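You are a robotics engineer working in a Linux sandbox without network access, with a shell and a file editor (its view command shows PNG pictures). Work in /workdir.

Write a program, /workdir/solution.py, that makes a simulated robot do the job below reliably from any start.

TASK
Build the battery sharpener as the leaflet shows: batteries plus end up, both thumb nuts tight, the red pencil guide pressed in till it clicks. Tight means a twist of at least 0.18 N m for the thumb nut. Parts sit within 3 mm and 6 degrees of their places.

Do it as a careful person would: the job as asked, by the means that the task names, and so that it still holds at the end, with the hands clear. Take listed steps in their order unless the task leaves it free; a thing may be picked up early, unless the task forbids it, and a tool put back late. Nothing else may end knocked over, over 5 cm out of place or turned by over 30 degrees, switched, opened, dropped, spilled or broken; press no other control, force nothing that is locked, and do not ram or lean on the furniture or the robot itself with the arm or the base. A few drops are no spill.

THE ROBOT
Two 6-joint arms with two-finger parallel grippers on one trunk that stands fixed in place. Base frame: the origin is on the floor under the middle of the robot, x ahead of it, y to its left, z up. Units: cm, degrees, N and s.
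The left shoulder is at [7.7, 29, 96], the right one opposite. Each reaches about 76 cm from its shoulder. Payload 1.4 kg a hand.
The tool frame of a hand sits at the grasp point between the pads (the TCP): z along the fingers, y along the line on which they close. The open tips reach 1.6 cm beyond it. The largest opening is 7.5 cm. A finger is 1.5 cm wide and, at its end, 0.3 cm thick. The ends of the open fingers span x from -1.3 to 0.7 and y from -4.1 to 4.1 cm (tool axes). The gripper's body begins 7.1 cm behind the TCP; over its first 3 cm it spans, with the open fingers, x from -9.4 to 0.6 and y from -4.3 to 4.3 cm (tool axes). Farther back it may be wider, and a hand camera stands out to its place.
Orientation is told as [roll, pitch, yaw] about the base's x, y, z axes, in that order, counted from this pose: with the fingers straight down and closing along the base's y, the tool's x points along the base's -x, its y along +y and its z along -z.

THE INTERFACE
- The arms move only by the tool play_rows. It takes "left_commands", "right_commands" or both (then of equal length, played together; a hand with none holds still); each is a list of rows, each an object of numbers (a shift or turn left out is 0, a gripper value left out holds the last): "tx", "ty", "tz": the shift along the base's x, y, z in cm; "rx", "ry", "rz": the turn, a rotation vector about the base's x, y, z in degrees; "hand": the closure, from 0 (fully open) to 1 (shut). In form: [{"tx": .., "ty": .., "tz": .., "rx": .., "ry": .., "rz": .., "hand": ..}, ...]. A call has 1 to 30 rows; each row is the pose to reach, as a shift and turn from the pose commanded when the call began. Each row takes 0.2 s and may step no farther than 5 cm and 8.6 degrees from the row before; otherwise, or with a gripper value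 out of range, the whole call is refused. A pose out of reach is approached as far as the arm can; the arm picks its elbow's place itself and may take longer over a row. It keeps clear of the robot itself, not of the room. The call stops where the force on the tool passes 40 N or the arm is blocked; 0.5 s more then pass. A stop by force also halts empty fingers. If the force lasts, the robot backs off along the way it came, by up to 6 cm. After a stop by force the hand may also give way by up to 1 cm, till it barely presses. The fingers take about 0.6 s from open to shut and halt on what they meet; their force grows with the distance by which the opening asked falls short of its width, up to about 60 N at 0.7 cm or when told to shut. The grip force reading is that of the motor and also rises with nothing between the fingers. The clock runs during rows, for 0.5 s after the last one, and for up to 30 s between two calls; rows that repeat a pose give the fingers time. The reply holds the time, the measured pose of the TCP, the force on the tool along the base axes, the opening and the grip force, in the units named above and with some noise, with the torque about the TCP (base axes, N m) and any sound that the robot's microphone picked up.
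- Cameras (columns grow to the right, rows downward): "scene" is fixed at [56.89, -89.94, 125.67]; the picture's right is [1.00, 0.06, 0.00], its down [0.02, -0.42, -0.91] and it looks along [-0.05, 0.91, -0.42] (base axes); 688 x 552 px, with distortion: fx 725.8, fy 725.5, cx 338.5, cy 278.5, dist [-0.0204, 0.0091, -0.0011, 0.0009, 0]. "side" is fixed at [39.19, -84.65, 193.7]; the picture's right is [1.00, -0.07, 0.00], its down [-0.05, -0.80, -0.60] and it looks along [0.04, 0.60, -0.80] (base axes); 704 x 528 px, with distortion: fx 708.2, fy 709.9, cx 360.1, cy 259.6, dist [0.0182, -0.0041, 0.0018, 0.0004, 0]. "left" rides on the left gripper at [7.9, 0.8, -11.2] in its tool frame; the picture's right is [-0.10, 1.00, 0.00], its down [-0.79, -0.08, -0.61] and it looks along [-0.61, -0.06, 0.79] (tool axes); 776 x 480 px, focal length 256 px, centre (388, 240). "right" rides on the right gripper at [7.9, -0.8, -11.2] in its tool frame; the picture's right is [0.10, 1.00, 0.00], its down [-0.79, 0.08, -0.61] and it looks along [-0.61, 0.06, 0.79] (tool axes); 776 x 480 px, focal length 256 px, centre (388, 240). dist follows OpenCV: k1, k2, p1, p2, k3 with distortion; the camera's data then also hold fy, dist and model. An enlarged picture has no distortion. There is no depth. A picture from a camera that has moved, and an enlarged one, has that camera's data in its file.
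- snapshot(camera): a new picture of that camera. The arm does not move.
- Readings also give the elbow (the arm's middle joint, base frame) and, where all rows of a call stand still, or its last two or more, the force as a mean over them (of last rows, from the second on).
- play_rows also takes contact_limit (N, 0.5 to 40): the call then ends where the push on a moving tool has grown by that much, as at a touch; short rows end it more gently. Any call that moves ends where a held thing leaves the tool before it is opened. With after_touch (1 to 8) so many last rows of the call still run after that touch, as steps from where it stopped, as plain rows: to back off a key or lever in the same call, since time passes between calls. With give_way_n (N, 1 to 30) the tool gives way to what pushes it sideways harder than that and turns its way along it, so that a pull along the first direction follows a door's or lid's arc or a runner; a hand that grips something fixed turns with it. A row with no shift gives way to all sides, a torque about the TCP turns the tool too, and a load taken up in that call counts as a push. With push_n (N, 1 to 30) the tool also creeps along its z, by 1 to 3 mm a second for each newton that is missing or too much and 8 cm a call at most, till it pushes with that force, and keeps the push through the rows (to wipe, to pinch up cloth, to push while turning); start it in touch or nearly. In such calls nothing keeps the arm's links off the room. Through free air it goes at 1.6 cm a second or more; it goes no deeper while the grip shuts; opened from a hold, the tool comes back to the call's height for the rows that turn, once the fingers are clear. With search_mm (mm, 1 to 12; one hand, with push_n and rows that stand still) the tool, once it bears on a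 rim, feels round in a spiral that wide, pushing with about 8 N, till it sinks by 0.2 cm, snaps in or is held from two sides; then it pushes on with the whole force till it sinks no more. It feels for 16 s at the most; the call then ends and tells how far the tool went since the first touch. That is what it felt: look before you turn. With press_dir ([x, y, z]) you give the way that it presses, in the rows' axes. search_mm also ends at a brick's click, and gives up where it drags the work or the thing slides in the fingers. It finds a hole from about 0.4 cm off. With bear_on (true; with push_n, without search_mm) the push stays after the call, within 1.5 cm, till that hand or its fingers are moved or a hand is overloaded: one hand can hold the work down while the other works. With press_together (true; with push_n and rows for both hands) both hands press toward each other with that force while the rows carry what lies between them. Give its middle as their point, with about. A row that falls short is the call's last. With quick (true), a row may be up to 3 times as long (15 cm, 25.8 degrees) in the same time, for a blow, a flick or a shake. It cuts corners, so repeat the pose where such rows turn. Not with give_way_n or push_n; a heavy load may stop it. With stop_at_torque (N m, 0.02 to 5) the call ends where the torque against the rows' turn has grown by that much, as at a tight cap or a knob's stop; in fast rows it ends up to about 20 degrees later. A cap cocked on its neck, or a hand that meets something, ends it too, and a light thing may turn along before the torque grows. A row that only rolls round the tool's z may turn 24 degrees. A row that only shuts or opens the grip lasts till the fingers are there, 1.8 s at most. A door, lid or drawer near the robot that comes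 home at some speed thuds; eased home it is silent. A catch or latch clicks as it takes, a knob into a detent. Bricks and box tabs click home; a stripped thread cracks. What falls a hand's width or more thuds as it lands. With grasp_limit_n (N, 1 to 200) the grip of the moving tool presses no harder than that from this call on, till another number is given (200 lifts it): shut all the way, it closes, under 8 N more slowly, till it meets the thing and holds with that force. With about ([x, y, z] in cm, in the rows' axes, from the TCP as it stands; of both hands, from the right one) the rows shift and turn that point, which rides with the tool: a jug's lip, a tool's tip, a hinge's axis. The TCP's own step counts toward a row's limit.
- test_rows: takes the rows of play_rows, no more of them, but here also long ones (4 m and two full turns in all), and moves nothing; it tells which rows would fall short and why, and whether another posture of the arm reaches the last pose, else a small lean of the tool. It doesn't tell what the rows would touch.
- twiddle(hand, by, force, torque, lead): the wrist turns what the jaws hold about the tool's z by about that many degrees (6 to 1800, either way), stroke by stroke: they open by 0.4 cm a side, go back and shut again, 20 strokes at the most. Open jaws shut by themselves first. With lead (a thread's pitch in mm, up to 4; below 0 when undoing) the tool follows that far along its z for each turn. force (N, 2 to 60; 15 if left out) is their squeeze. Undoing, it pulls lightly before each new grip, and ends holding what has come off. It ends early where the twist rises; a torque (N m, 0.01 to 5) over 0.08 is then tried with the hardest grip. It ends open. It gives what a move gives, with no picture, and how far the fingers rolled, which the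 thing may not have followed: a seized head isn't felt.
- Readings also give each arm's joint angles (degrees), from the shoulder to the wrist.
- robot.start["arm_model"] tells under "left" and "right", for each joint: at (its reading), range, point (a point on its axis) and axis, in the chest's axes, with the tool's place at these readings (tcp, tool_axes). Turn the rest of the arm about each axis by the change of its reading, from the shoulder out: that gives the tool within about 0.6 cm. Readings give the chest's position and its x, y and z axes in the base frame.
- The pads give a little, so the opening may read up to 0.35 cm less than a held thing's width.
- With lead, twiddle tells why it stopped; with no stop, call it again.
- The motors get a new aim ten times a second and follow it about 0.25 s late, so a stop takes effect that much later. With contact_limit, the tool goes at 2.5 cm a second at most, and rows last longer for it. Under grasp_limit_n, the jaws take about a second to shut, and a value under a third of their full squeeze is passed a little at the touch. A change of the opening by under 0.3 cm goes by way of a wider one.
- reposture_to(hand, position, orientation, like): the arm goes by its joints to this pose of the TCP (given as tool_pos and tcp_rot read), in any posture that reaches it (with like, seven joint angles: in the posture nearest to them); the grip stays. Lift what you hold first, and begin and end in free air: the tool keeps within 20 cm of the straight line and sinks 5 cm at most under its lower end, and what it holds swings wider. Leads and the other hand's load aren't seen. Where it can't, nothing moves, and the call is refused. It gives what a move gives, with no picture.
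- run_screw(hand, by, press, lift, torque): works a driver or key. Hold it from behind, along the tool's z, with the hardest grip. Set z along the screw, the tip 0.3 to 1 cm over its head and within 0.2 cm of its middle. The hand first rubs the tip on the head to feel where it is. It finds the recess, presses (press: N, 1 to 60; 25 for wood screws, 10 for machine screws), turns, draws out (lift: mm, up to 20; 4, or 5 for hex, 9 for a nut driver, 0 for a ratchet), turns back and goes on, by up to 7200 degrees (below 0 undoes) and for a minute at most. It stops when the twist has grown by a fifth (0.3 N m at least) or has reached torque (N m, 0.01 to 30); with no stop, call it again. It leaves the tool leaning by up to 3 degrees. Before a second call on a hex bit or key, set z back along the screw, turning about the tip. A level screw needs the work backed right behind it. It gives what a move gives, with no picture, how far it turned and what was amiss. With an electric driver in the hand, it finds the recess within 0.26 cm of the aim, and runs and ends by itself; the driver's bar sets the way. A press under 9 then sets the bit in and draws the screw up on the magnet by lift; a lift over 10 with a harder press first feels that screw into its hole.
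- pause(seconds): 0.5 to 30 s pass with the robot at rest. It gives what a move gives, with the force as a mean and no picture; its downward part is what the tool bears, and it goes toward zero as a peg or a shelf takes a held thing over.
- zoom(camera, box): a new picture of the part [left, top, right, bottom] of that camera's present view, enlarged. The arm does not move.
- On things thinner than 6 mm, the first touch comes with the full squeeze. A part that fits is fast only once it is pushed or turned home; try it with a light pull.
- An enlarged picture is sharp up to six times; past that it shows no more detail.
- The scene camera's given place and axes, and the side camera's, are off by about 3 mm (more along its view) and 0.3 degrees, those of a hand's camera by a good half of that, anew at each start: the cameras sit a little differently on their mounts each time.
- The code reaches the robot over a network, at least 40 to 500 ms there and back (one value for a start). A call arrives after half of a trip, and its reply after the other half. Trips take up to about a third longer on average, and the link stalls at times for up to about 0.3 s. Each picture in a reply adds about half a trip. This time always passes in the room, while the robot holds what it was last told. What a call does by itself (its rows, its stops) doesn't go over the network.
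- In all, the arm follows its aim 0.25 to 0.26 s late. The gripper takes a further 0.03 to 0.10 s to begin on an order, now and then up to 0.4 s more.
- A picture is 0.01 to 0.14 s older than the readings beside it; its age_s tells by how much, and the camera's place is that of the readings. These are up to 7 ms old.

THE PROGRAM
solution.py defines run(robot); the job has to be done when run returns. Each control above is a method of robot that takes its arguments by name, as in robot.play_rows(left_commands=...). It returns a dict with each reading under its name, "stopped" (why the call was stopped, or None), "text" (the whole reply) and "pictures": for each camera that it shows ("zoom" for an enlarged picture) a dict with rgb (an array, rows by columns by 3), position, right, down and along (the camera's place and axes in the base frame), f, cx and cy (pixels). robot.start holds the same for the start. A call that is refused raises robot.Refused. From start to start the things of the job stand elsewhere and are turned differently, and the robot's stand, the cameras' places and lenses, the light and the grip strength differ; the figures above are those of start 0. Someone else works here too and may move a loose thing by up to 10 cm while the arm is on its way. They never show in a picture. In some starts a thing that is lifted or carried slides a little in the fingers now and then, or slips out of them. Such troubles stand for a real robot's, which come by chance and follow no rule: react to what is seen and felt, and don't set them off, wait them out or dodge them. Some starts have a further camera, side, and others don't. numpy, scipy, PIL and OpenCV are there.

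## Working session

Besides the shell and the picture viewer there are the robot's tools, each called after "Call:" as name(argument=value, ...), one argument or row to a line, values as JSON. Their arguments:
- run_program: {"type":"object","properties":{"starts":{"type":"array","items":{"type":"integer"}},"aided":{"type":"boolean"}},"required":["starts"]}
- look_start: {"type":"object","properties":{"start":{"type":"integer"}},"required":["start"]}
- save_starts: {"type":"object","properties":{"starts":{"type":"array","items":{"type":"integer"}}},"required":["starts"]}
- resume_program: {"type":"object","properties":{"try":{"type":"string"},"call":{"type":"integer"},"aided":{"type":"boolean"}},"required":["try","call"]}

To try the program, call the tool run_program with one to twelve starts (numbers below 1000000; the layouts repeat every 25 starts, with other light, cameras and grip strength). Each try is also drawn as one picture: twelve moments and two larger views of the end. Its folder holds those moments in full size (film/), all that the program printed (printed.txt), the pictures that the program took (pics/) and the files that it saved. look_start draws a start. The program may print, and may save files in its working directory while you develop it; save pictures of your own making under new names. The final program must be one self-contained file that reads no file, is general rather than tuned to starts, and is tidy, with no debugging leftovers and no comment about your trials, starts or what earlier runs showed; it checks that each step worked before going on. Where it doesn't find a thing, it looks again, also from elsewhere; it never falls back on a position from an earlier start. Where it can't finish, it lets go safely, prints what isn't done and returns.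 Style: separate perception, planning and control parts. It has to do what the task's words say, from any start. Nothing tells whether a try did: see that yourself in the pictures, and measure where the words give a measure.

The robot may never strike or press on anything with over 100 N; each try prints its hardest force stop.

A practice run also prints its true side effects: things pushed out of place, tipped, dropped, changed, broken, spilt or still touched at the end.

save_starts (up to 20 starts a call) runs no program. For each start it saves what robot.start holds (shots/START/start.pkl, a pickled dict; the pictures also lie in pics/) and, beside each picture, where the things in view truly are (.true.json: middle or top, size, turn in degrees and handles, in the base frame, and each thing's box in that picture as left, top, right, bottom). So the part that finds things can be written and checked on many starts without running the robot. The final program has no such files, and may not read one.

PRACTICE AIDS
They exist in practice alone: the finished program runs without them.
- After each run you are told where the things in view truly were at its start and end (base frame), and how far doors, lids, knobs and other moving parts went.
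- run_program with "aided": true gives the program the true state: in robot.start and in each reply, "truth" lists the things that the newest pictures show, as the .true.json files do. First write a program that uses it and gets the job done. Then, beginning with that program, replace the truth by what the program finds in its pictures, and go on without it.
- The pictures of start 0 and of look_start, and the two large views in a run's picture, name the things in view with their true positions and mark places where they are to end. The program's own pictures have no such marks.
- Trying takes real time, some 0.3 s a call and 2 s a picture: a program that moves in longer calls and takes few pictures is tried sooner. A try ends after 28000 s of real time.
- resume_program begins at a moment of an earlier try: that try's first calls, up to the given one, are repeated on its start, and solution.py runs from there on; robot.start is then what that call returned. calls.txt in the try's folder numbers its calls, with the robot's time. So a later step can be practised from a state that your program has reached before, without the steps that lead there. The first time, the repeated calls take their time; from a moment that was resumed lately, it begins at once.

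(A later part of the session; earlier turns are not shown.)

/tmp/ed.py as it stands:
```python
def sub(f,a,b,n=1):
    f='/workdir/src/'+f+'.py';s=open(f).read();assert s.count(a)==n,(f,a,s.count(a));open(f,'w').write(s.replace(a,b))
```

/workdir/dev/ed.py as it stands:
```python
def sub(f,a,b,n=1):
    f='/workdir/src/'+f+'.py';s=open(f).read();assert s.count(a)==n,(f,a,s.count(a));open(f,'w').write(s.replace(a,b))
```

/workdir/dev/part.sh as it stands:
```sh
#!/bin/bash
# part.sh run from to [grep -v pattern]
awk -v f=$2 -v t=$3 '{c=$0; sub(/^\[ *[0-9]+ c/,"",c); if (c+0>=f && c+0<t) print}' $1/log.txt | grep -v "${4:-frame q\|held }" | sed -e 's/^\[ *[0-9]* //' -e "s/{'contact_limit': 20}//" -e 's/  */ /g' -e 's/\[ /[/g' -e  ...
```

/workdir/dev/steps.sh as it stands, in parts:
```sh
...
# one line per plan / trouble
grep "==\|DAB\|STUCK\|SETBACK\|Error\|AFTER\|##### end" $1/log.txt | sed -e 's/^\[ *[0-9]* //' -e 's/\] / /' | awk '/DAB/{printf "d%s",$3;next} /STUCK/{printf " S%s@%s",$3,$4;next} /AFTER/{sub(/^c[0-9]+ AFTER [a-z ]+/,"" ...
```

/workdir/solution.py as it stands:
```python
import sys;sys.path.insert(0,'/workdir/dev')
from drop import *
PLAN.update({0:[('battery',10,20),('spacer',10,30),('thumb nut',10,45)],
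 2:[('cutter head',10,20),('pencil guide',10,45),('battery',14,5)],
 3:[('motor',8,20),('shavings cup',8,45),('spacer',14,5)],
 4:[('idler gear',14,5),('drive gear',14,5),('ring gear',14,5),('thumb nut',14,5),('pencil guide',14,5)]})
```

```bash
cd /workdir/dev; python3 - <<'E'
from ed import sub
sub('b_models','ROCKS_BACK = {"idler gear": 38, "drive gear": 38,','ROCKS_BACK = {"idler gear": 50, "drive gear": 45,')
E
timeout 500 python3 t_right.py 100 116;  timeout 300 python3 t_right.py 0 12
```

```text
101 4 drive gear lean 127 [34.35 14.08] gap 3.0 l(-28,50)>(-90,-35)l42@28,11/8.2 5s
100 9 drive gear lean 127 [42.64 16.46] gap 3.0 l(13,15)>(-90,15)l127@42,18/7.7 l(-90,-35)>(0,55)l37@40,18/7.0 9s
103 7 idler gear lean 130 [47.08 22.89] gap 3.0 l(-76,-25)>(0,55)l50@47,24/11.2 7s
104 9 drive gear lean 127 [44.19  7.18] gap 3.0 l(-89,55)>(-90,-35)l37@40,17/8.4 3s
102 5 idler gear lean 180 [50.96 11.37] gap 1.9 l(-39,45)>(-30,-5)l130@41,16/10.8 l(-30,55)>(30,-25)l50@41,23/11.2 14s
106 7 drive gear lean 127 [42.37 14.27] gap 3.0 l(-111,-30)>(0,55)l42@42,15/8.1 3s
107 1 idler gear lean 180 [64.97  9.36] gap 1.8 l(-10,55)>(-30,5)l130@50,12/10.6 l(-30,55)>(0,-25)l50@35,8/11.3 9s
105 3 idler gear lean 180 [30.56  4.42] gap 3.0 r(58,55)>(60,5)l130@31,5/9.8 r(60,55)>(30,-25)l50@30,-9/10.9 22s
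108 0 drive gear lean 127 [29.59 10.41] gap 3.0 l(12,10)>(-90,10)l127@28,12/7.5 l(-90,-30)>(-90,55)l42@28,12/8.6 12s
110 7 drive gear lean 127 [51.25 11.88] gap 2.9 l(-45,55)>(-90,-30)l42@44,17/7.8 3s
111 6 idler gear lean 180 [47.49 22.48] gap 0.3 l(7,55)>(0,5)l130@45,22/10.0 l(0,55)>(30,-25)l50@42,27/10.8 12s
109 7 idler gear lean 130 [50.2  16.33] gap 3.0 l(55,0)>(-30,0)l130@51,16/10.0 l(-30,55)>(30,-25)l50@42,21/11.1 22s
112 2 idler gear lean 180 [47.37 26.74] gap 3.0 l(-2,55)>(0,5)l130@48,27/9.8 l(0,55)>(0,-30)l45@36,30/10.7 12s
114 2 drive gear lean 127 [35.69 26.17] gap 3.0 l(52,-30)>(-60,55)l42@35,27/7.8 5s
115 8 drive gear lean 127 [46.35  5.13] gap 2.4 r(42,55)>(120,-30)l42@41,-2/8.0 6s
113 3 idler gear lean 180 [29.3   8.38] gap 3.0 r(61,55)>(60,5)l130@30,10/9.8 r(60,55)>(30,-25)l50@30,-9/11.1 28s
real r(-70,35)>(30,-0)l90@36,-35/14.0 r(-60,-30)>(-60,60)l0@36,-36/3.4 13s
1 6 shavings cup lean 180 [ 40.58 -17.13] gap 3.0 r(-2,55)>(-60,-35)l90@41,-28/8.7 r(-60,55)>(-60,-35)l0@40,-27/3.1 20s
2 10 spacer lean 90 [49.79 -5.07] gap 2.9 l(-98,55)>(-90,-25)l10@36,7/6.7 14s
3 10 spacer lean 90 [57.02 -4.84] gap 3.0 r(66,35)>(0,25)l90@56,-4/14.3 r(90,55)>(90,-30)l5@34,-10/6.9 24s
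4 9 pencil guide lean 180 [38.91 32.05] gap 3.0 l(52,55)>(60,-35)l90@43,28/13.6 l(60,55)>(-60,-30)l5@43,28/4.6 21s
6 5 shavings cup lean 180 [ 48.99 -12.4 ] gap 0.7 r(5,55)>(-60,-30)l95@43,-23/9.2 r(-60,55)>(-60,-35)l0@43,-24/3.6 20s
5 8 thumb nut lean 90 [ 57.66 -16.4 ] gap 1.0 r(57,55)>(-60,-0)l90@54,-22/13.9 r(30,55)>(0,-15)l20@45,-27/7.1 34s
7 12 battery lean 90 [ 59.97 -21.82] gap 3.0 r(19,20)>(-30,5)l90@56,-20/12.1 r(60,55)>(-60,-35)l0@43,-24/4.9 20s
8 9 cutter head lean 90 [48.95 -4.76] gap 0.0 r(-39,0)>(90,0)l90@46,-6/11.7 l(-90,55)>(-120,-35)l0@46,6/5.4 16s
10 10 pencil guide lean 65 [38.56 -4.76] gap 3.0 r(68,-10)>(30,55)l0@42,-2/2.2 2s
11 1 spacer lean 90 [57.88  3.5 ] gap 2.5 l(-26,55)>(30,-20)l15@43,17/7.3 18s
9 5 thumb nut lean 180 [ 58.56 -19.39] gap 3.0 r(10,55)>(-60,-30)l95@46,-20/14.4 l(-60,55)>(60,-20)l15@46,-1/9.3 31s
```

```bash
cd /workdir; cp solution.py dev/stub_drop.py; printf "import sys;sys.path.insert(0,'/workdir/dev')\nfrom full import *\n" > solution.py; rm -rf /tmp/src_026; cp -r src /tmp/src_026
```

```text
(no output)
```

Call:
run_program(
  starts=[10,13,14,15,16,17,18,19],
)

```text
start 10: the program ran to its end; ended at 2128 s after 928 calls; force stops 0; side effects: none; picture: runs/026_start10/film.png
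truly, at the start (base frame, cm): sharpener base middle [46.6, -18.7, 80.0], turned -88.0 degrees; drive gear middle [33.2, -7.2, 75.7], turned -79.0 degrees; idler gear middle [31.9, 4.1, 74.8], turned -59.0 degrees; spacer middle [56.8, 0.1, 75.0], turned -108.0 degrees; spacer middle [41.7, -1.1, 75.0], turned -74.0 degrees; spacer middle [52.5, 9.8, 75.0], turned -115.0 degrees; gear deck middle [68.2, 5.4, 74.9], turned -56.0 degrees; motor middle [39.7, 22.7, 77.8], turned -81.0 degrees; cutter head middle [30.8, -24.3, 77.0], turned -63.0 degrees; shavings cup middle [34.4, -43.9, 76.7], turned -83.0 degrees; ring gear middle [29.3, -53.9, 74.7], turned -99.0 degrees; battery middle [57.6, -26.3, 76.5], turned -108.0 degrees; battery middle [35.1, -30.4, 76.5], turned -90.0 degrees; sharpener hood middle [56.3, -40.5, 79.4], turned -98.0 degrees; thumb nut middle [43.4, -48.9, 74.7], turned -89.0 degrees; thumb nut middle [46.4, -55.6, 74.7], turned -81.0 degrees
truly, at the end (base frame, cm): sharpener base middle [41.6, -14.4, 80.0], turned -101.0 degrees; spacer middle [44.7, -17.5, 76.6], turned -97.0 degrees; spacer middle [43.2, -6.4, 76.6], turned -43.0 degrees; spacer middle [37.6, -16.1, 76.6], turned -167.0 degrees; gear deck middle [42.1, -11.9, 78.5], turned -101.0 degrees; motor middle [41.4, -16.0, 79.0], turned -81.0 degrees; cutter head middle [42.4, -10.2, 81.4], turned -44.0 degrees; shavings cup middle [42.3, -10.2, 80.7], turned -21.0 degrees; ring gear middle [42.3, -10.2, 83.5], turned -30.0 degrees; battery middle [38.3, -20.5, 78.1], turned -139.0 degrees; battery middle [42.6, -21.4, 78.1], turned -41.0 degrees; sharpener hood middle [41.7, -14.5, 81.0], turned -102.0 degrees; thumb nut middle [44.7, -17.5, 85.6], turned -67.0 degrees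; thumb nut middle [37.6, -16.1, 85.6], turned -43.0 degrees; pencil guide middle [42.6, -10.1, 86.5], turned -108.0 degrees; door lever middle [13.9, 62.2, 102.1], turned to -0.0 degrees (shut 0.0, open 40.0)
truly, parts that move: door lever turns from 0 (shut) to 40 (open) degrees: -0 at the start, -0 to -0 on the way, -0 at the end
The sharpener is built.

start 13: the program ran to its end; ended at 2288 s after 967 calls; force stops 0; side effects: none; picture: runs/026_start13/film.png
truly, at the start (base frame, cm): sharpener base middle [54.0, -8.4, 80.0], turned -72.0 degrees; drive gear middle [43.8, 12.0, 75.7], turned -78.0 degrees; idler gear middle [47.4, 5.7, 74.8], turned -88.0 degrees; spacer middle [50.6, 13.7, 75.0], turned -109.0 degrees; spacer middle [59.0, 4.8, 75.0], turned -76.0 degrees; spacer middle [52.7, 18.1, 75.0], turned -126.0 degrees; gear deck middle [63.4, 14.6, 74.9], turned -72.0 degrees; motor middle [48.0, 33.4, 77.8], turned -86.0 degrees; cutter head middle [38.7, -19.5, 77.0], turned -116.0 degrees; shavings cup middle [48.1, -33.9, 76.7], turned -111.0 degrees; ring gear middle [48.3, -48.3, 74.7], turned -94.0 degrees; battery middle [67.3, -23.2, 76.5], turned -85.0 degrees; battery middle [54.5, -26.3, 76.5], turned -99.0 degrees; sharpener hood middle [63.7, -36.7, 79.4], turned -91.0 degrees; thumb nut middle [41.7, -26.4, 74.7], turned -124.0 degrees; thumb nut middle [55.1, -40.1, 74.7], turned -64.0 degrees
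truly, at the end (base frame, cm): sharpener base middle [45.8, -7.6, 80.0], turned -90.0 degrees; spacer middle [45.8, 0.6, 76.6], turned -169.0 degrees; spacer middle [42.2, -10.1, 76.6], turned -106.0 degrees; spacer middle [49.5, -10.0, 76.6], turned -163.0 degrees; gear deck middle [45.9, -5.1, 78.5], turned -90.0 degrees; motor middle [45.9, -9.1, 79.0], turned -90.0 degrees; cutter head middle [45.8, -3.2, 81.4], turned -96.0 degrees; shavings cup middle [45.8, -3.2, 80.7], turned -51.0 degrees; ring gear middle [45.8, -3.2, 83.5], turned -34.0 degrees; battery middle [48.0, -14.2, 78.1], turned 11.0 degrees; battery middle [43.7, -14.2, 78.1], turned 95.0 degrees; sharpener hood middle [45.9, -7.6, 81.0], turned -90.0 degrees; thumb nut middle [49.5, -10.0, 85.6], turned -135.0 degrees; thumb nut middle [42.3, -10.0, 85.6], turned -45.0 degrees; pencil guide middle [45.9, -3.2, 86.5], turned -109.0 degrees; door lever middle [23.9, 72.2, 102.1], turned to -0.0 degrees (shut 0.0, open 40.0)
truly, parts that move: door lever turns from 0 (shut) to 40 (open) degrees: -0 at the start, -0 to -0 on the way, -0 at the end
The sharpener is built.

start 14: the program ran to its end; ended at 2205 s after 991 calls; force stops 0; side effects: none; picture: runs/026_start14/film.png
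truly, at the start (base frame, cm): sharpener base middle [48.5, -3.4, 80.0], turned -84.0 degrees; drive gear middle [37.9, 9.0, 75.7], turned -75.0 degrees; idler gear middle [44.7, 28.7, 74.8], turned -105.0 degrees; spacer middle [44.4, 10.2, 75.0], turned -103.0 degrees; spacer middle [48.7, 19.5, 75.0], turned -86.0 degrees; spacer middle [43.3, 16.6, 75.0], turned -93.0 degrees; gear deck middle [59.0, 18.3, 74.9], turned -99.0 degrees; motor middle [56.7, 35.5, 77.8], turned -71.0 degrees; cutter head middle [43.7, -19.3, 77.0], turned -103.0 degrees; shavings cup middle [35.7, -22.3, 76.7], turned -116.0 degrees; ring gear middle [37.4, -38.0, 74.7], turned -80.0 degrees; battery middle [61.0, -12.3, 76.5], turned -97.0 degrees; battery middle [51.7, -28.9, 76.5], turned -63.0 degrees; sharpener hood middle [62.3, -29.1, 79.4], turned -88.0 degrees; thumb nut middle [48.3, -34.0, 74.7], turned -116.0 degrees; thumb nut middle [49.9, -43.5, 74.7], turned -109.0 degrees
truly, at the end (base frame, cm): sharpener base middle [42.5, -6.0, 80.0], turned -90.0 degrees; drive gear middle [42.5, -1.6, 77.3], turned -69.0 degrees; idler gear middle [42.5, -5.5, 76.4], turned -1.0 degrees; spacer middle [42.5, 2.2, 76.6], turned -153.0 degrees; spacer middle [38.9, -8.4, 76.6], turned -127.0 degrees; spacer middle [46.1, -8.4, 76.6], turned -116.0 degrees; gear deck middle [42.5, -3.4, 78.5], turned -90.0 degrees; motor middle [42.5, -7.6, 79.0], turned -80.0 degrees; cutter head middle [42.5, -1.6, 81.4], turned -83.0 degrees; shavings cup middle [42.6, -1.7, 80.7], turned -76.0 degrees; ring gear middle [42.5, -1.7, 83.5], turned -30.0 degrees; battery middle [44.7, -12.6, 78.1], turned -57.0 degrees; battery middle [40.3, -12.6, 78.1], turned 38.0 degrees; sharpener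 hood middle [42.5, -6.0, 81.0], turned -90.0 degrees; thumb nut middle [46.1, -8.4, 85.6], turned -97.0 degrees; thumb nut middle [38.9, -8.4, 85.6], turned -83.0 degrees
The sharpener is built.

start 15: the program ran to its end; ended at 2005 s after 965 calls; force stops 0; side effects: none; picture: runs/026_start15/film.png
truly, at the start (base frame, cm): sharpener base middle [58.0, 5.5, 80.0], turned -88.0 degrees; drive gear middle [41.5, 13.8, 75.7], turned -70.0 degrees; idler gear middle [40.7, 28.0, 74.8], turned -70.0 degrees; spacer middle [50.9, 24.0, 75.0], turned -59.0 degrees; spacer middle [51.2, 18.3, 75.0], turned -110.0 degrees; spacer middle [54.3, 27.5, 75.0], turned -112.0 degrees; gear deck middle [65.8, 27.9, 74.9], turned -96.0 degrees; motor middle [52.8, 39.6, 77.8], turned -58.0 degrees; cutter head middle [49.3, -11.9, 77.0], turned -99.0 degrees; shavings cup middle [39.0, -22.6, 76.7], turned -91.0 degrees; ring gear middle [39.8, -33.6, 74.7], turned -72.0 degrees; battery middle [54.7, -15.3, 76.5], turned -112.0 degrees; battery middle [53.7, -20.3, 76.5], turned -91.0 degrees; sharpener hood middle [65.5, -22.7, 79.4], turned -86.0 degrees; thumb nut middle [55.6, -26.4, 74.7], turned -73.0 degrees; thumb nut middle [56.1, -37.7, 74.7], turned -98.0 degrees
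truly, at the end (base frame, cm): sharpener base middle [49.3, 5.8, 80.0], turned -101.0 degrees; drive gear middle [50.1, 10.2, 77.3], turned -70.0 degrees; idler gear middle [49.4, 6.3, 76.4], turned -4.0 degrees; spacer middle [52.4, 2.8, 76.6], turned -103.0 degrees; spacer middle [50.8, 13.9, 76.6], turned 179.0 degrees; spacer middle [45.3, 4.1, 76.6], turned -124.0 degrees; gear deck middle [49.8, 8.4, 78.5], turned -101.0 degrees; motor middle [49.0, 4.4, 79.0], turned -91.0 degrees; cutter head middle [50.1, 10.2, 81.4], turned -90.0 degrees; shavings cup middle [50.1, 10.2, 80.7], turned -41.0 degrees; ring gear middle [50.1, 10.2, 83.5], turned -12.0 degrees; battery middle [45.9, -0.2, 78.1], turned -15.0 degrees; battery middle [50.2, -1.0, 78.1], turned -31.0 degrees; sharpener hood middle [49.4, 5.8, 81.0], turned -101.0 degrees; thumb nut middle [52.4, 2.8, 85.6], turned -51.0 degrees; thumb nut middle [45.3, 4.1, 85.6], turned -60.0 degrees
The sharpener is built.

start 16: the program ran to its end; ended at 2258 s after 989 calls; force stops 0; side effects: none; picture: runs/026_start16/film.png
truly, at the start (base frame, cm): sharpener base middle [46.0, 3.0, 80.0], turned -83.0 degrees; drive gear middle [28.2, 9.7, 75.7], turned -50.0 degrees; idler gear middle [19.2, 16.2, 74.8], turned -65.0 degrees; spacer middle [41.8, 18.5, 75.0], turned -65.0 degrees; spacer middle [32.5, 16.7, 75.0], turned -66.0 degrees; spacer middle [26.5, 19.4, 75.0], turned -62.0 degrees; gear deck middle [35.3, 25.9, 74.9], turned -39.0 degrees; motor middle [24.1, 39.6, 77.8], turned -57.0 degrees; cutter head middle [42.3, -15.3, 77.0], turned -41.0 degrees; shavings cup middle [57.1, -11.5, 76.7], turned -53.0 degrees; ring gear middle [63.3, -30.0, 74.7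], turned -6.0 degrees; battery middle [62.3, -1.0, 76.5], turned -35.0 degrees; battery middle [48.5, -16.3, 76.5], turned -12.0 degrees; sharpener hood middle [76.0, -6.5, 79.4], turned -55.0 degrees; thumb nut middle [65.5, -12.6, 74.7], turned -70.0 degrees; thumb nut middle [73.5, -17.6, 74.7], turned -42.0 degrees
truly, at the end (base frame, cm): sharpener base middle [46.0, 3.0, 80.0], turned -83.0 degrees; gear deck middle [45.7, 5.5, 78.5], turned -83.0 degrees; shavings cup middle [45.5, 7.3, 80.7], turned -16.0 degrees; sharpener hood middle [46.1, 3.0, 81.0], turned -82.0 degrees; thumb nut middle [42.8, 0.2, 85.6], turned -73.0 degrees; thumb nut middle [49.9, 1.1, 85.6], turned -39.0 degrees; pencil guide middle [20.4, 34.3, 75.0], turned -44.0 degrees; motor rest middle [24.1, 39.6, 75.4], turned -57.0 degrees; leaflet middle [64.8, 32.8, 87.3], turned -48.0 degrees
Stopped, as no hand can get at the pencil guide. Not done: fit the pencil guide; press the pencil guide in.

start 17: the program ran to its end; ended at 1963 s after 954 calls; force stops 0; side effects: none; picture: runs/026_start17/film.png
truly, at the start (base frame, cm): sharpener base middle [59.1, -0.3, 80.0], turned -94.0 degrees; drive gear middle [43.9, 16.7, 75.7], turned -95.0 degrees; idler gear middle [50.9, 24.4, 74.8], turned -101.0 degrees; spacer middle [55.9, 16.5, 75.0], turned -100.0 degrees; spacer middle [68.6, 13.1, 75.0], turned -126.0 degrees; spacer middle [59.4, 22.1, 75.0], turned -71.0 degrees; gear deck middle [68.6, 25.1, 74.9], turned -90.0 degrees; motor middle [56.4, 33.6, 77.8], turned -79.0 degrees; cutter head middle [40.4, -21.7, 77.0], turned -72.0 degrees; shavings cup middle [46.6, -24.5, 76.7], turned -86.0 degrees; ring gear middle [41.9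, -33.8, 74.7], turned -111.0 degrees; battery middle [56.0, -17.4, 76.5], turned -118.0 degrees; battery middle [54.6, -23.1, 76.5], turned -114.0 degrees; sharpener hood middle [66.2, -26.8, 79.4], turned -79.0 degrees; thumb nut middle [52.9, -31.4, 74.7], turned -97.0 degrees; thumb nut middle [56.7, -42.0, 74.7], turned -100.0 degrees
truly, at the end (base frame, cm): sharpener base middle [45.7, -1.9, 80.0], turned -90.0 degrees; drive gear middle [45.7, 2.5, 77.3], turned -85.0 degrees; idler gear middle [45.7, -1.4, 76.4], turned 20.0 degrees; spacer middle [45.7, 6.3, 76.6], turned -159.0 degrees; spacer middle [49.4, -4.2, 76.6], turned -110.0 degrees; spacer middle [42.1, -4.3, 76.6], turned -116.0 degrees; gear deck middle [45.7, 0.7, 78.5], turned -89.0 degrees; motor middle [45.8, -3.4, 79.0], turned -79.0 degrees; cutter head middle [45.7, 2.5, 81.4], turned -41.0 degrees; shavings cup middle [45.7, 2.4, 80.7], turned -46.0 degrees; ring gear middle [45.7, 2.3, 83.5], turned -60.0 degrees; battery middle [43.6, -8.5, 78.1], turned 3.0 degrees; battery middle [47.9, -8.4, 78.1], turned -54.0 degrees; sharpener hood middle [45.8, -1.8, 81.0], turned -90.0 degrees; thumb nut middle [42.1, -4.3, 85.6], turned -79.0 degrees; thumb nut middle [49.3, -4.2, 85.6], turned -82.0 degrees
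The sharpener is built.

start 18: the program ran to its end; ended at 1104 s after 427 calls; force stops 0; side effects: none; picture: runs/026_start18/film.png
truly, at the start (base frame, cm): sharpener base middle [51.3, 11.5, 80.0], turned -37.0 degrees; drive gear middle [24.2, 18.1, 75.7], turned -50.0 degrees; idler gear middle [18.8, 21.8, 74.8], turned -13.0 degrees; spacer middle [33.3, 24.0, 75.0], turned -31.0 degrees; spacer middle [43.3, 27.0, 75.0], turned -77.0 degrees; spacer middle [24.6, 36.0, 75.0], turned -35.0 degrees; gear deck middle [36.9, 41.3, 74.9], turned -48.0 degrees; motor middle [22.4, 44.3, 77.8], turned -23.0 degrees; cutter head middle [38.3, -4.0, 77.0], turned -76.0 degrees; shavings cup middle [50.5, -9.8, 76.7], turned -54.0 degrees; ring gear middle [62.9, -19.7, 74.7], turned -17.0 degrees; battery middle [48.3, -1.2, 76.5], turned -65.0 degrees; battery middle [63.6, -6.0, 76.5], turned -33.0 degrees; sharpener hood middle [75.9, 2.1, 79.4], turned -56.0 degrees; thumb nut middle [68.9, -9.1, 74.7], turned -30.0 degrees; thumb nut middle [76.7, -15.2, 74.7], turned -59.0 degrees
truly, at the end (base frame, cm): sharpener base middle [40.2, 10.7, 80.0], turned -79.0 degrees; drive gear middle [39.4, 15.0, 77.3], turned -19.0 degrees; idler gear middle [40.2, 11.2, 76.4], turned 60.0 degrees; spacer middle [38.7, 18.8, 76.6], turned -80.0 degrees; spacer middle [44.2, 9.0, 76.6], turned -115.0 degrees; spacer middle [37.1, 7.7, 76.6], turned -106.0 degrees; gear deck middle [39.7, 13.3, 78.5], turned -78.0 degrees; motor middle [22.4, 44.3, 77.8], turned -23.0 degrees; cutter head middle [-8.5, -19.9, 5.9], turned 111.0 degrees; shavings cup middle [50.5, -9.8, 76.7], turned -54.0 degrees; ring gear middle [62.9, -19.7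, 74.7], turned -17.0 degrees; battery middle [48.3, -1.2, 76.5], turned -65.0 degrees; battery middle [63.6, -6.0, 76.5], turned -33.0 degrees; sharpener hood middle [75.9, 2.1, 79.4], turned -56.0 degrees; thumb nut middle [68.9, -9.1, 74.7], turned -30.0 degrees; thumb nut middle [76.7, -15.2, 74.7], turned -59.0 degrees
Stopped, as the cutter head isn't where it was. Not done: fit the cutter head; fit the motor; fit the shavings cup; fit the ring gear; fit the battery; fit the battery; fit the hood; bed the hood down; fit the thumb nut; tighten that thumb nut; fit the thumb nut; tighten that thumb nut; try both thumb nuts; fit the pencil guide; press the pencil guide in.

start 19: the program ran to its end; ended at 1943 s after 922 calls; force stops 0; side effects: none; picture: runs/026_start19/film.png
truly, at the start (base frame, cm): sharpener base middle [61.7, -0.5, 80.0], turned -120.0 degrees; drive gear middle [42.6, 19.3, 75.7], turned -66.0 degrees; idler gear middle [44.7, 27.4, 74.8], turned -96.0 degrees; spacer middle [54.5, 15.6, 75.0], turned -70.0 degrees; spacer middle [57.7, 27.3, 75.0], turned -77.0 degrees; spacer middle [58.1, 22.5, 75.0], turned -61.0 degrees; gear deck middle [66.0, 22.7, 74.9], turned -90.0 degrees; motor middle [62.3, 40.3, 77.8], turned -91.0 degrees; cutter head middle [48.5, -5.8, 77.0], turned -54.0 degrees; shavings cup middle [38.8, -24.7, 76.7], turned -95.0 degrees; ring gear middle [43.8, -33.2, 74.7], turned -99.0 degrees; battery middle [48.6, -11.2, 76.5], turned -91.0 degrees; battery middle [55.9, -22.4, 76.5], turned -70.0 degrees; sharpener hood middle [64.9, -27.8, 79.4], turned -86.0 degrees; thumb nut middle [53.7, -30.6, 74.7], turned -109.0 degrees; thumb nut middle [53.6, -36.0, 74.7], turned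 -90.0 degrees
truly, at the end (base frame, cm): sharpener base middle [45.4, 7.0, 80.0], turned -91.0 degrees; drive gear middle [45.5, 11.4, 77.3], turned -108.0 degrees; idler gear middle [45.4, 7.5, 76.4], turned -148.0 degrees; spacer middle [41.7, 4.8, 76.6], turned -102.0 degrees; spacer middle [48.9, 4.6, 76.6], turned -109.0 degrees; spacer middle [45.6, 15.2, 76.6], turned -123.0 degrees; gear deck middle [45.5, 9.6, 78.5], turned -91.0 degrees; motor middle [45.4, 5.5, 79.0], turned -102.0 degrees; cutter head middle [45.5, 11.4, 81.4], turned -35.0 degrees; shavings cup middle [45.5, 11.4, 80.7], turned -56.0 degrees; ring gear middle [45.4, 11.4, 83.5], turned -40.0 degrees; battery middle [43.0, 0.5, 78.1], turned -12.0 degrees; battery middle [47.4, 0.4, 78.1], turned -11.0 degrees; sharpener hood middle [45.4, 7.1, 81.0], turned -91.0 degrees; thumb nut middle [41.7, 4.7, 85.6], turned -92.0 degrees; thumb nut middle [48.9, 4.6, 85.6], turned -73.0 degrees
The sharpener is built.
```

```bash
cd /workdir; for s in 10 13 14 15 16 17 18 19; do echo "--- $s"; grep "SETBACK\|STUCK\|CLICK\|crack\|== right\|== clear\|thud\|##### end" runs/026_start$s/log.txt | sed -e 's/^\[ *[0-9]* //' -e 's/  */ /g' -e 's/\. [lr] [0-9]* to.*HEARD/HEARD/' | cut -c1-110 | tr '\n' ';'; echo; done
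```

```text
--- 10
c268] STUCK 1 7.39;c280] STUCK 1 0.74;c499] SETBACK the hood isn't where it was;c499] SETBACK! the hood isn't where it was;c599] STUCK 1 0.40;c921] CLICK 1;c928] ##### end cpu 399.44 rss 363;
--- 13
c202] STUCK 1 10.36;c488] SETBACK the battery slipped out of the hand;c490] SETBACK! the battery slipped out of the hand;c520] == right battery [ 44.5 -21. 73.75] 0.00 right 5.03 [65. 55.] [-60. -35.];c639] STUCK 1 0.33;c960] CLICK 1;c967] ##### end cpu 385.93 rss 363;
--- 14
c126] SETBACK the drive gear isn't where it was;c126] SETBACK! the drive gear isn't where it was;c637] STUCK 1 1.56;c984] CLICK 1;c991] ##### end cpu 405.00 rss 392;
--- 15
c133] SETBACK the spacer isn't where it was;c133] SETBACK! the spacer isn't where it was;c640] STUCK 1 1.24;c958] CLICK 1;c965] ##### end cpu 390.64 rss 365;
--- 16
c93] STUCK 1 1.69;c901] SETBACK! no hand can get at the pencil guide;c924] SETBACK! no hand can get at the pencil guide;c945] SETBACK! no hand can get at the pencil guide;c966] SETBACK! no hand can get at the pencil guide;c987] SETBACK! no hand can get at the pencil guide;c989] ##### end cpu 505.06 rss 352;
--- 17
c584] STUCK 1 0.31;c947] CLICK 1;c954] ##### end cpu 356.13 rss 359;
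--- 18
c248] SETBACK the gear deck slipped out of the hand;c250] SETBACK! the gear deck slipped out of the hand;c288] STUCK 1 7.01;c316] HEARD thud, thud;c316] SETBACK the cutter head slipped out of the hand;c318] SETBACK! the cutter head slipped out of the hand;c347] SETBACK! no hand can get at the cutter head;c375] SETBACK! no hand can get at the cutter head;c403] == right cutter head [41.5 34.9 75.29] 90.00 left 24.47 [138. -30.] [-120. -30.];c407] SETBACK the cutter head isn't where it was;c407] SETBACK! the cutter head isn't where it was;c417] == right cutter head [41.5 34.9 75.29] 90.00 left 28.22 [138. -30.] [-120. -30.];c421] SETBACK the cutter head isn't where it was;c421] SETBACK! the cutter head isn't where it was;c427] ##### end cpu 384.23 rss 358;
--- 19
c568] STUCK 1 1.38;c915] CLICK 1;c922] ##### end cpu 355.31 rss 364;
```

View /workdir/runs/026_start18/film.png

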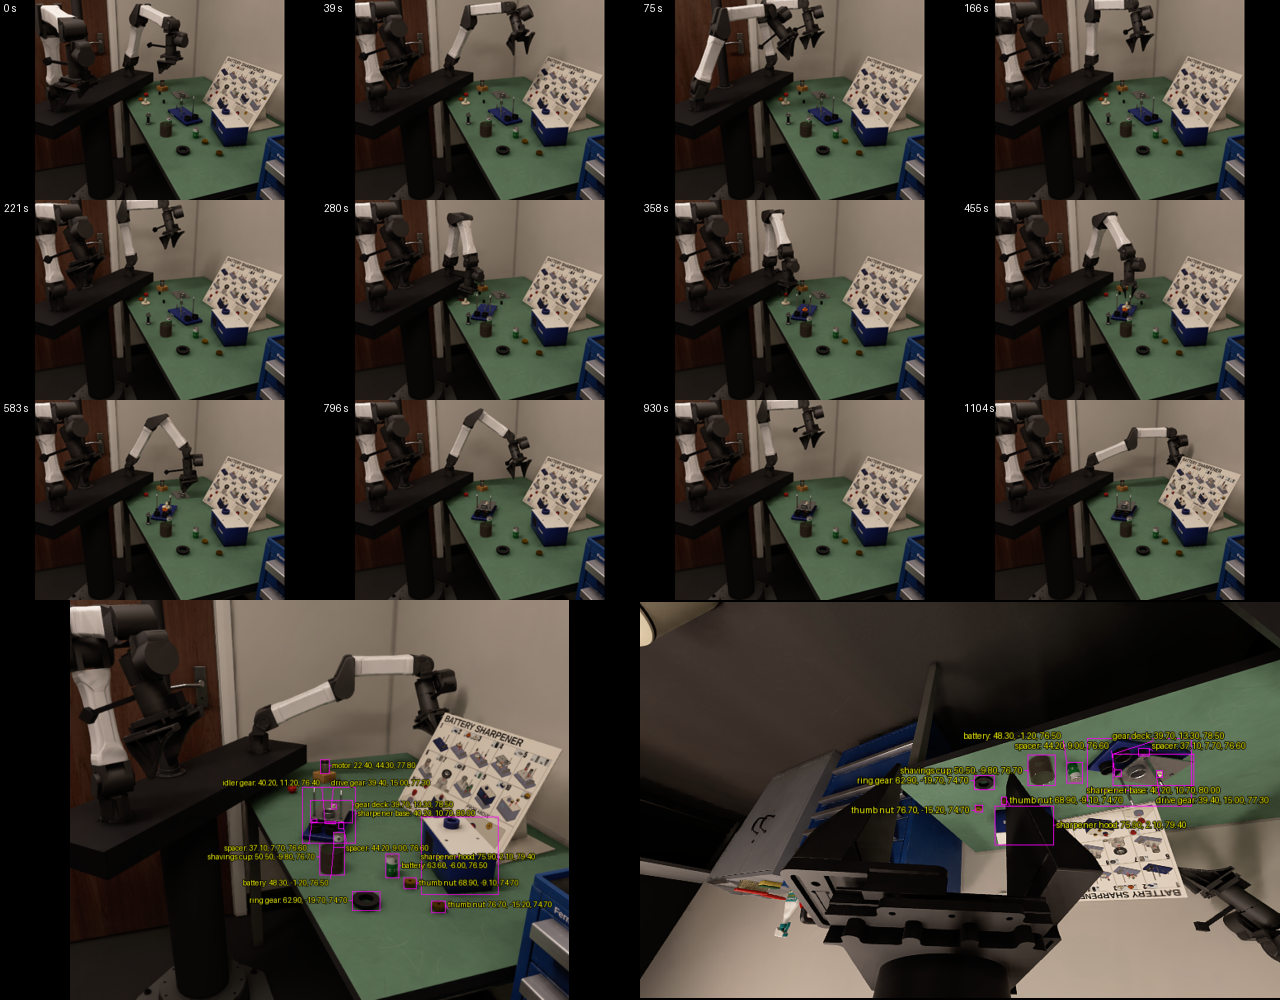

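```bash
cd /workdir; bash dev/part.sh runs/026_start18 236 251 "xxx" 190;echo ...; bash dev/part.sh runs/026_start18 303 350 "xxx" 190; echo ...;  bash dev/part.sh runs/026_start18 395 430 "xxx" 190
```

```text
c236] AFTER spacer 0.74 0.75 222 [-0.03 -0.03 -0.02] 92
c236] ######## fit the gear deck
c236] == gear deck direct left 1.37 [32. 7.] [-0. 7.] 0
c237] . l 2 to [36.61 7.88 88.57] err [-0.11 -0.18 0.11] 0.3deg F [-1. 1. -1.] T [-0.03 -0.02 0.02] w 5.28 
c238] . l 28 to [39.1 37.78 79.01] err [-0.1 -0.07 0.19] 0.3deg F [-0. 0. 1.] T [-0.05 0.03 -0.01] w 5.28 
c239] standing gear deck q 0.84 442 shift [-0.11 -0.06 -0.11] lean 0.37 93
c240] . l 2 to [38.99 37.72 78.9] err [-0.07 0. 0.15] 0.2deg F [-0. -0. 0.] T [0.01 0.01 0.01] w 5.28 
c241] . l 7 to [38.99 37.72 76.17] err [-0.04 -0.07 0.14] 0.1deg F [1. -0. 1.] T [0. 0.05 0.] w 5.28 
c242] . l 2 to [39.03 37.78 76.06] err [-0.06 -0.07 0.14] 0.1deg F [-1. -0. 1.] T [-0.02 0.02 0.03] w 5.28 
c243] standing gear deck q 0.83 476 shift [-0.04 0. -0.12] lean 0.41 94
c244] . l 2 to [39.02 37.79 76.03] err [-0.04 -0.08 0.17] 0.1deg F [-1. -0. 1.] T [0. 0. -0.04] w 5.28 
c245] . l 3 to [39.02 37.79 76.03] err [-0.05 -0.05 0.14] 0.1deg F [-0. -0. 1.] T [0. 0.08 0.] w 3.36 {'grasp_limit_n': 60} 
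c246] . l 5 to [38.96 37.73 77.66] err [-0.03 -0.05 0.02] 0.0deg F [-1. 0. -3.] T [0.01 -0.03 -0.03] w 3.36 
c247] held gear deck q 0.83 424 change [-0. 0.01 -0.01 0.1 -0.01 -0.18] pinch [-0.15 0.01 0.8] 95
c248] . l 27 to [39.69 9.04 89.86] err [0.44 25.87 3.06] 28.9deg F [4. 0. 0.] T [-0.03 0.01 0.01] w 0.00 stopped in row 12 (left hand): the held thing left the tool; the commanded pose is no
c248] SETBACK the gear deck slipped out of the hand
c249] . l 2 to [40.13 34.92 92.93] err [-0.02 0.02 0.03] 0.1deg F [-1. -0. -1.] T [0.01 0. -0.03] w 1.07 
c250] . l 3 to [40.13 34.92 94.93] err [0.13 -0. 0.03] 0.0deg F [1. 2. -1.] T [0.03 -0.06 -0.04] w 1.07 
c250] SETBACK! the gear deck slipped out of the hand
...
c304] AFTER gear deck 0.77 0.85 444 [-0.02 0.04 0.08] 119
c304] ######## fit the cutter head
c304] == cutter head direct left 0.05 [-50. 7.] [-29. 7.] 0
c305] . l 2 to [39.84 9.14 88.69] err [-0.05 0.02 -0.05] 0.3deg F [1. -1. -1.] T [0. 0.04 -0.05] w 4.47 
c306] . l 14 to [37.74 -4.03 83.18] err [0.03 -0.09 0.15] 0.4deg F [1. -1. 2.] T [0.02 0.03 0.05] w 4.47 
c307] standing cutter head q 0.75 389 shift [-0.03 0.08 0.02] lean 0.42 120
c308] . l 2 to [37.73 -3.92 83.2] err [-0.05 0.04 -0.03] 0.3deg F [3. -4. 0.] T [0.02 -0.01 0.01] w 4.47 
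c309] . l 9 to [37.73 -3.92 79.4] err [0.01 -0.04 0.18] 0.3deg F [-0. 1. 2.] T [0.05 -0.03 0.06] w 4.47 
c310] . l 2 to [37.72 -3.89 79.26] err [-0.01 0.03 0.12] 0.3deg F [-2. 3. 0.] T [0.05 0. 0.01] w 4.47 
c311] standing cutter head q 0.71 395 shift [0.03 0.05 0.08] lean 0.75 121
c312] . l 2 to [37.74 -3.86 79.33] err [-0.03 0.04 0.04] 0.3deg F [1. -1. -2.] T [0.06 0.01 0.] w 4.47 
c313] . l 3 to [37.74 -3.86 79.33] err [-0.03 0.02 0.03] 0.4deg F [-1. 1. 0.] T [0.02 0. 0.] w 2.51 {'grasp_limit_n': 30} 
c314] . l 5 to [37.73 -3.83 80.95] err [-0.1 0.02 -0.11] 0.4deg F [-1. 1. -1.] T [-0.01 -0.03 -0.01] w 2.51 
c315] held cutter head q 0.75 363 change [-0.01 -0.01 -0.04 -0.09 0.04 0.03] pinch [0.11 -0.01 3.76] 122
c316] . l 25 to [38.78 15. 85.84] err [-1. -18.83 9.07] 21.1deg F [-8. 8. -4.] T [-0.01 0. 0.01] w 0.04 stopped in row 10 (left hand): the held thing left the tool; the commanded pose is now
c316] SETBACK the cutter head slipped out of the hand
c317] . l 2 to [37.78 -3.82 94.92] err [-0.03 0.01 -0.1] 0.2deg F [1. -1. 0.] T [-0.01 -0.01 0.01] w 1.14 
c318] . l 3 to [37.78 -3.82 96.92] err [1.67 -1.8 -0.02] 5.9deg F [2. -0. -3.] T [-0.63 -0.61 -0.06] w 1.14 
c318] SETBACK! the cutter head slipped out of the hand
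c319] . l 29 to [29. 39.01 104.99] err [-0.02 0.02 0.05] 0.3deg F [1. 2. -2.] T [-0.02 -0.08 -0.03] w 1.14 
c320] . l 2 to [29. 39.01 104.99] err [-0.02 0.05 0.03] 0.2deg F [1. 0. 0.] T [-0.02 -0.02 0.] w 7.48 
c321] . r 2 to [29. -38.99 104.99] err [-0.07 -0.02 -0.08] 0.2deg F [0. 0. 1.] T [0.03 0.02 -0.04] w 7.53 
c326] . r 14 to [34.97 -18.82 105.95] err [-0.13 -0.12 -0.1] 0.3deg F [-4. -1. -4.] T [0. -0.03 -0.05] w 7.53 
c327] . r 11 to [34.97 -18.82 105.95] err [-0.08 -0. -0.03] 0.2deg F [-1. -1. -1.] T [0.02 -0.03 0.02] w 7.53 
c329] . r 19 to [24.68 -9.89 105.36] err [-0.03 0.05 -0.09] 0.5deg F [-1. -2. -2.] T [0.01 0.02 0.03] w 7.53 
c330] . r 11 to [24.68 -9.89 105.36] err [-0.05 0. -0.03] 0.3deg F [0. 1. 1.] T [-0.01 0.01 0.03] w 7.53 
c332] . r 23 to [29. -38.99 104.99] err [0.02 -0.06 -0.1] 0.5deg F [-1. 2. -3.] T [-0.04 0.01 -0.01] w 7.53 
c332] doubt cutter head 0.49 4.18
c332] seek cutter head 0.00 -> 0.52 [37.93 -4.13 73.99] [88.5 29. 73.99] 0.00
c332] seek cutter head 90.00 -> 0.58 [37.93 -4.13 73.99] [67. 48. 73.99] -40.00
c335] . l 17 to [41.82 47.85 88.66] err [-0.01 0.16 0.02] 0.3deg F [-4. -3. -1.] T [0.06 -0.04 0.] w 7.48 
c336] . l 11 to [41.82 47.85 88.66] err [-0.04 0.09 -0.05] 0.3deg F [3. 1. 1.] T [-0.02 0.01 -0.03] w 7.48 
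c339] . l 22 to [47.69 41.85 87.8] err [-0.04 -0.01 0.01] 0.5deg F [-2. -1. 0.] T [0. 0.03 0.02] w 7.48 
c340] . l 11 to [47.69 41.85 87.8] err [-0.1 0.04 -0.01] 0.4deg F [0. 1. 0.] T [0.04 0.02 0.02] w 7.48 
c343] . l 12 to [46.14 28.84 83.14] err [-0.16 0.03 0.04] 0.2deg F [0. -0. -3.] T [-0.01 -0.05 0.03] w 7.48 
c344] . l 11 to [46.14 28.84 83.14] err [-0.11 0.08 -0.04] 0.3deg F [-1. 1. 1.] T [-0.02 0.05 0.] w 7.48 
c347] . l 16 to [29. 39.01 104.99] err [-0.01 0.12 0.03] 0.4deg F [-0. -0. -3.] T [0. -0.02 0.04] w 7.48 
c347] seek cutter head 0.00 -> 0.54 [67. 48. 73.99] [72. 43.5 73.99] 0.00
c347] seek cutter head 90.00 -> 0.59 [67. 48. 73.99] [72. 43.5 73.99] -10.00
c347] rest cutter head 0.00 0.00 [72. 43.5 76.99] 0.77 [0. 0. 0.18 0.17 0.]
c347] rest cutter head 90.00 -10.00 [72. 43.5 75.29] 0.82 [0. 0. 0.17 0.19 0.]
c347] rest cutter head 90.00 170.00 [72. 43.5 75.29] 0.76 [0. 0. 0.14 0.13 0.]
c347] inspect cutter head 90.00 [67. 48. 75.29] [124, 125, 126, 127, 128]
c347] AGAIN [] [] [129, 130, 131, 132]
c347] ######## fit the cutter head
c347] SETBACK! no hand can get at the cutter head
c348] . r 2 to [29. -38.99 104.99] err [0.07 -0.11 -0.09] 0.5deg F [-0. 0. 0.] T [-0.01 -0.01 -0.02] w 7.53 
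c349] . l 2 to [29. 39.01 104.99] err [-0.01 0.13 0.06] 0.3deg F [0. -0. -1.] T [0. 0. 0.] w 7.48 
...
c395] . l 12 to [40.01 43.17 84.73] err [0.03 0.02 -0.02] 0.3deg F [-2. 1. -1.] T [0. -0.03 -0.1] w 7.48 
c396] . l 11 to [40.01 43.17 84.73] err [-0.06 0.06 -0.08] 0.3deg F [2. 1. 1.] T [0.02 -0.03 0.01] w 7.48 
c399] . l 16 to [41.83 32.65 83.86] err [-0.03 0.17 0.11] 0.2deg F [-2. -0. 1.] T [-0.01 -0.03 0.01] w 7.48 
c400] . l 11 to [41.83 32.65 83.86] err [-0.14 0.06 -0.] 0.4deg F [2. 0. 0.] T [0. 0.02 0.] w 7.48 
c403] . l 14 to [29. 39.01 104.99] err [0. 0.06 -0.08] 0.2deg F [1. -1. -2.] T [-0.02 -0.04 -0.03] w 7.48 
c403] seek cutter head 0.00 -> 0.52 [67. 48. 73.99] [68. 55. 73.99] 0.00
c403] seek cutter head 90.00 -> 0.55 [67. 48. 73.99] [72.5 43. 73.99] -10.00
c403] rest cutter head 0.00 0.00 [68. 55. 76.99] 0.49 [0. 0. 0.05 0.08 0.11]
c403] rest cutter head 90.00 -10.00 [72.5 43. 75.29] 0.68 [0. 0. 0.17 0. 0.07]
c403] rest cutter head 90.00 170.00 [72.5 43. 75.29] 0.64 [0. 0. 0.14 0. 0.05]
c403] inspect cutter head 90.00 [67. 48. 75.29] [144, 145, 146, 147, 148]
c403] AGAIN [] [] [149, 150, 151, 152]
c403] ######## fit the cutter head
c403] == right cutter head [41.5 34.9 75.29] 90.00 left 24.47 [138. -30.] [-120. -30.]
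c404] . l 2 to [29. 39.01 104.99] err [0. 0.16 -0.06] 0.2deg F [0. 0. 0.] T [-0.01 -0.01 -0.01] w 3.86 
c405] . l 30 to [41.96 45.36 97.47] err [-0.11 -0.01 0.04] 0.4deg F [-6. -3. -2.] T [0.09 -0.03 -0.03] w 3.86 
c406] . l 26 to [62.59 49.23 79.87] err [-0.05 0.11 -0.01] 0.4deg F [-7. -5. 0.] T [0. -0.04 0.03] w 3.86 
c407] standing cutter head q 0.23 276 shift [-0.15 -0.48 0.11] lean 90.30 153
c407] SETBACK the cutter head isn't where it was
c407] SETBACK! the cutter head isn't where it was
c408] . l 2 to [62.51 49.39 82.33] err [-0.06 0.16 -0.08] 0.2deg F [-10. -7. 0.] T [0.04 0.01 0.02] w 3.86 
c409] . l 2 to [61.98 49.38 85.25] err [-0.07 0.15 -0.16] 0.1deg F [-8. -7. 0.] T [0.06 0.04 0.02] w 3.86 
c410] . l 2 to [61.44 49.36 88.09] err [-0.11 0.1 -0.19] 0.2deg F [10. 7. -1.] T [-0.01 0.05 -0.01] w 3.86 
c411] . l 2 to [60.86 49.3 90.9] err [0.02 0.2 -0.13] 0.5deg F [-4. -4. 0.] T [0.07 0.01 0.06] w 3.86 
c412] . l 2 to [60.41 49.33 93.77] err [-0.38 -0.13 -0.31] 0.1deg F [4. 2. 0.] T [0. 0.03 0.] w 3.86 
c413] . r 2 to [29. -38.99 104.99] err [0.06 -0.09 -0.1] 0.4deg F [-0. -0. -0.] T [0. -0.01 -0.01] w 7.53 
c414] . l 2 to [59.55 49.03 96.46] err [-0.27 0.08 -0.45] 0.7deg F [3. 2. -1.] T [0.03 -0.09 0.02] w 3.86 
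c415] . l 2 to [58.81 48.94 99.01] err [0.13 0.23 -0.26] 2.3deg F [-1. 0. -1.] T [0.17 -0.35 0.01] w 3.86 
c416] . l 3 to [58.47 49.01 101.75] err [0.18 0.14 -0.11] 3.1deg F [-2. -1. -1.] T [0.31 -0.37 0.] w 3.86 
c417] . l 3 to [58.18 48.98 104.64] err [0. 0.14 -0.61] 2.5deg F [1. -0. -2.] T [0.32 -0.31 0.05] w 3.86 
c417] ######## fit the cutter head
c417] == right cutter head [41.5 34.9 75.29] 90.00 left 28.22 [138. -30.] [-120. -30.]
c418] . l 2 to [57.39 48.46 104.06] err [0.78 0.67 0.12] 2.7deg F [1. -0. -2.] T [0.25 -0.33 0.01] w 3.86 
c419] . l 27 to [62.59 49.23 79.87] err [-1.66 2.94 1.77] 10.0deg F [-6. -4. 1.] T [0. 0.04 0.01] w 3.86 
c420] . l 3 to [62.59 49.23 79.87] err [0.01 0.06 -0.09] 0.4deg F [-7. -5. 0.] T [0.07 0.06 0.01] w 3.86 
c421] standing cutter head q 0.29 281 shift [-0.63 0.14 0.24] lean 92.30 154
c421] SETBACK the cutter head isn't where it was
c421] SETBACK! the cutter head isn't where it was
c422] . l 2 to [62.59 49.32 82.29] err [-0.11 -0.19 -0.35] 0.3deg F [3. 2. -0.] T [0. 0.02 0.] w 3.86 
c423] . l 2 to [62.01 48.97 84.95] err [-0.07 -0.07 -0.19] 0.2deg F [12. 8. -1.] T [0.01 0.08 0.] w 3.86 
c424] . l 2 to [61.47 48.74 87.75] err [-0.03 -0. -0.24] 0.1deg F [-8. -6. -1.] T [0.04 -0.04 0.04] w 3.86 
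c425] . l 2 to [60.97 48.58 90.51] err [0.02 -0.05 -0.28] 0.0deg F [0. 0. -1.] T [0.07 -0.01 0.05] w 3.86 
c426] . l 2 to [60.52 48.37 93.24] err [0.04 -0.07 0.06] 0.2deg F [8. 6. 1.] T [0.02 0.07 -0.04] w 3.86 
c427] . r 2 to [29. -38.99 104.99] err [0.06 -0.08 -0.1] 0.4deg F [0. -0. 0.] T [-0.02 0.03 0.] w 7.53 
c427] ##### end cpu 384.23 rss 358
```

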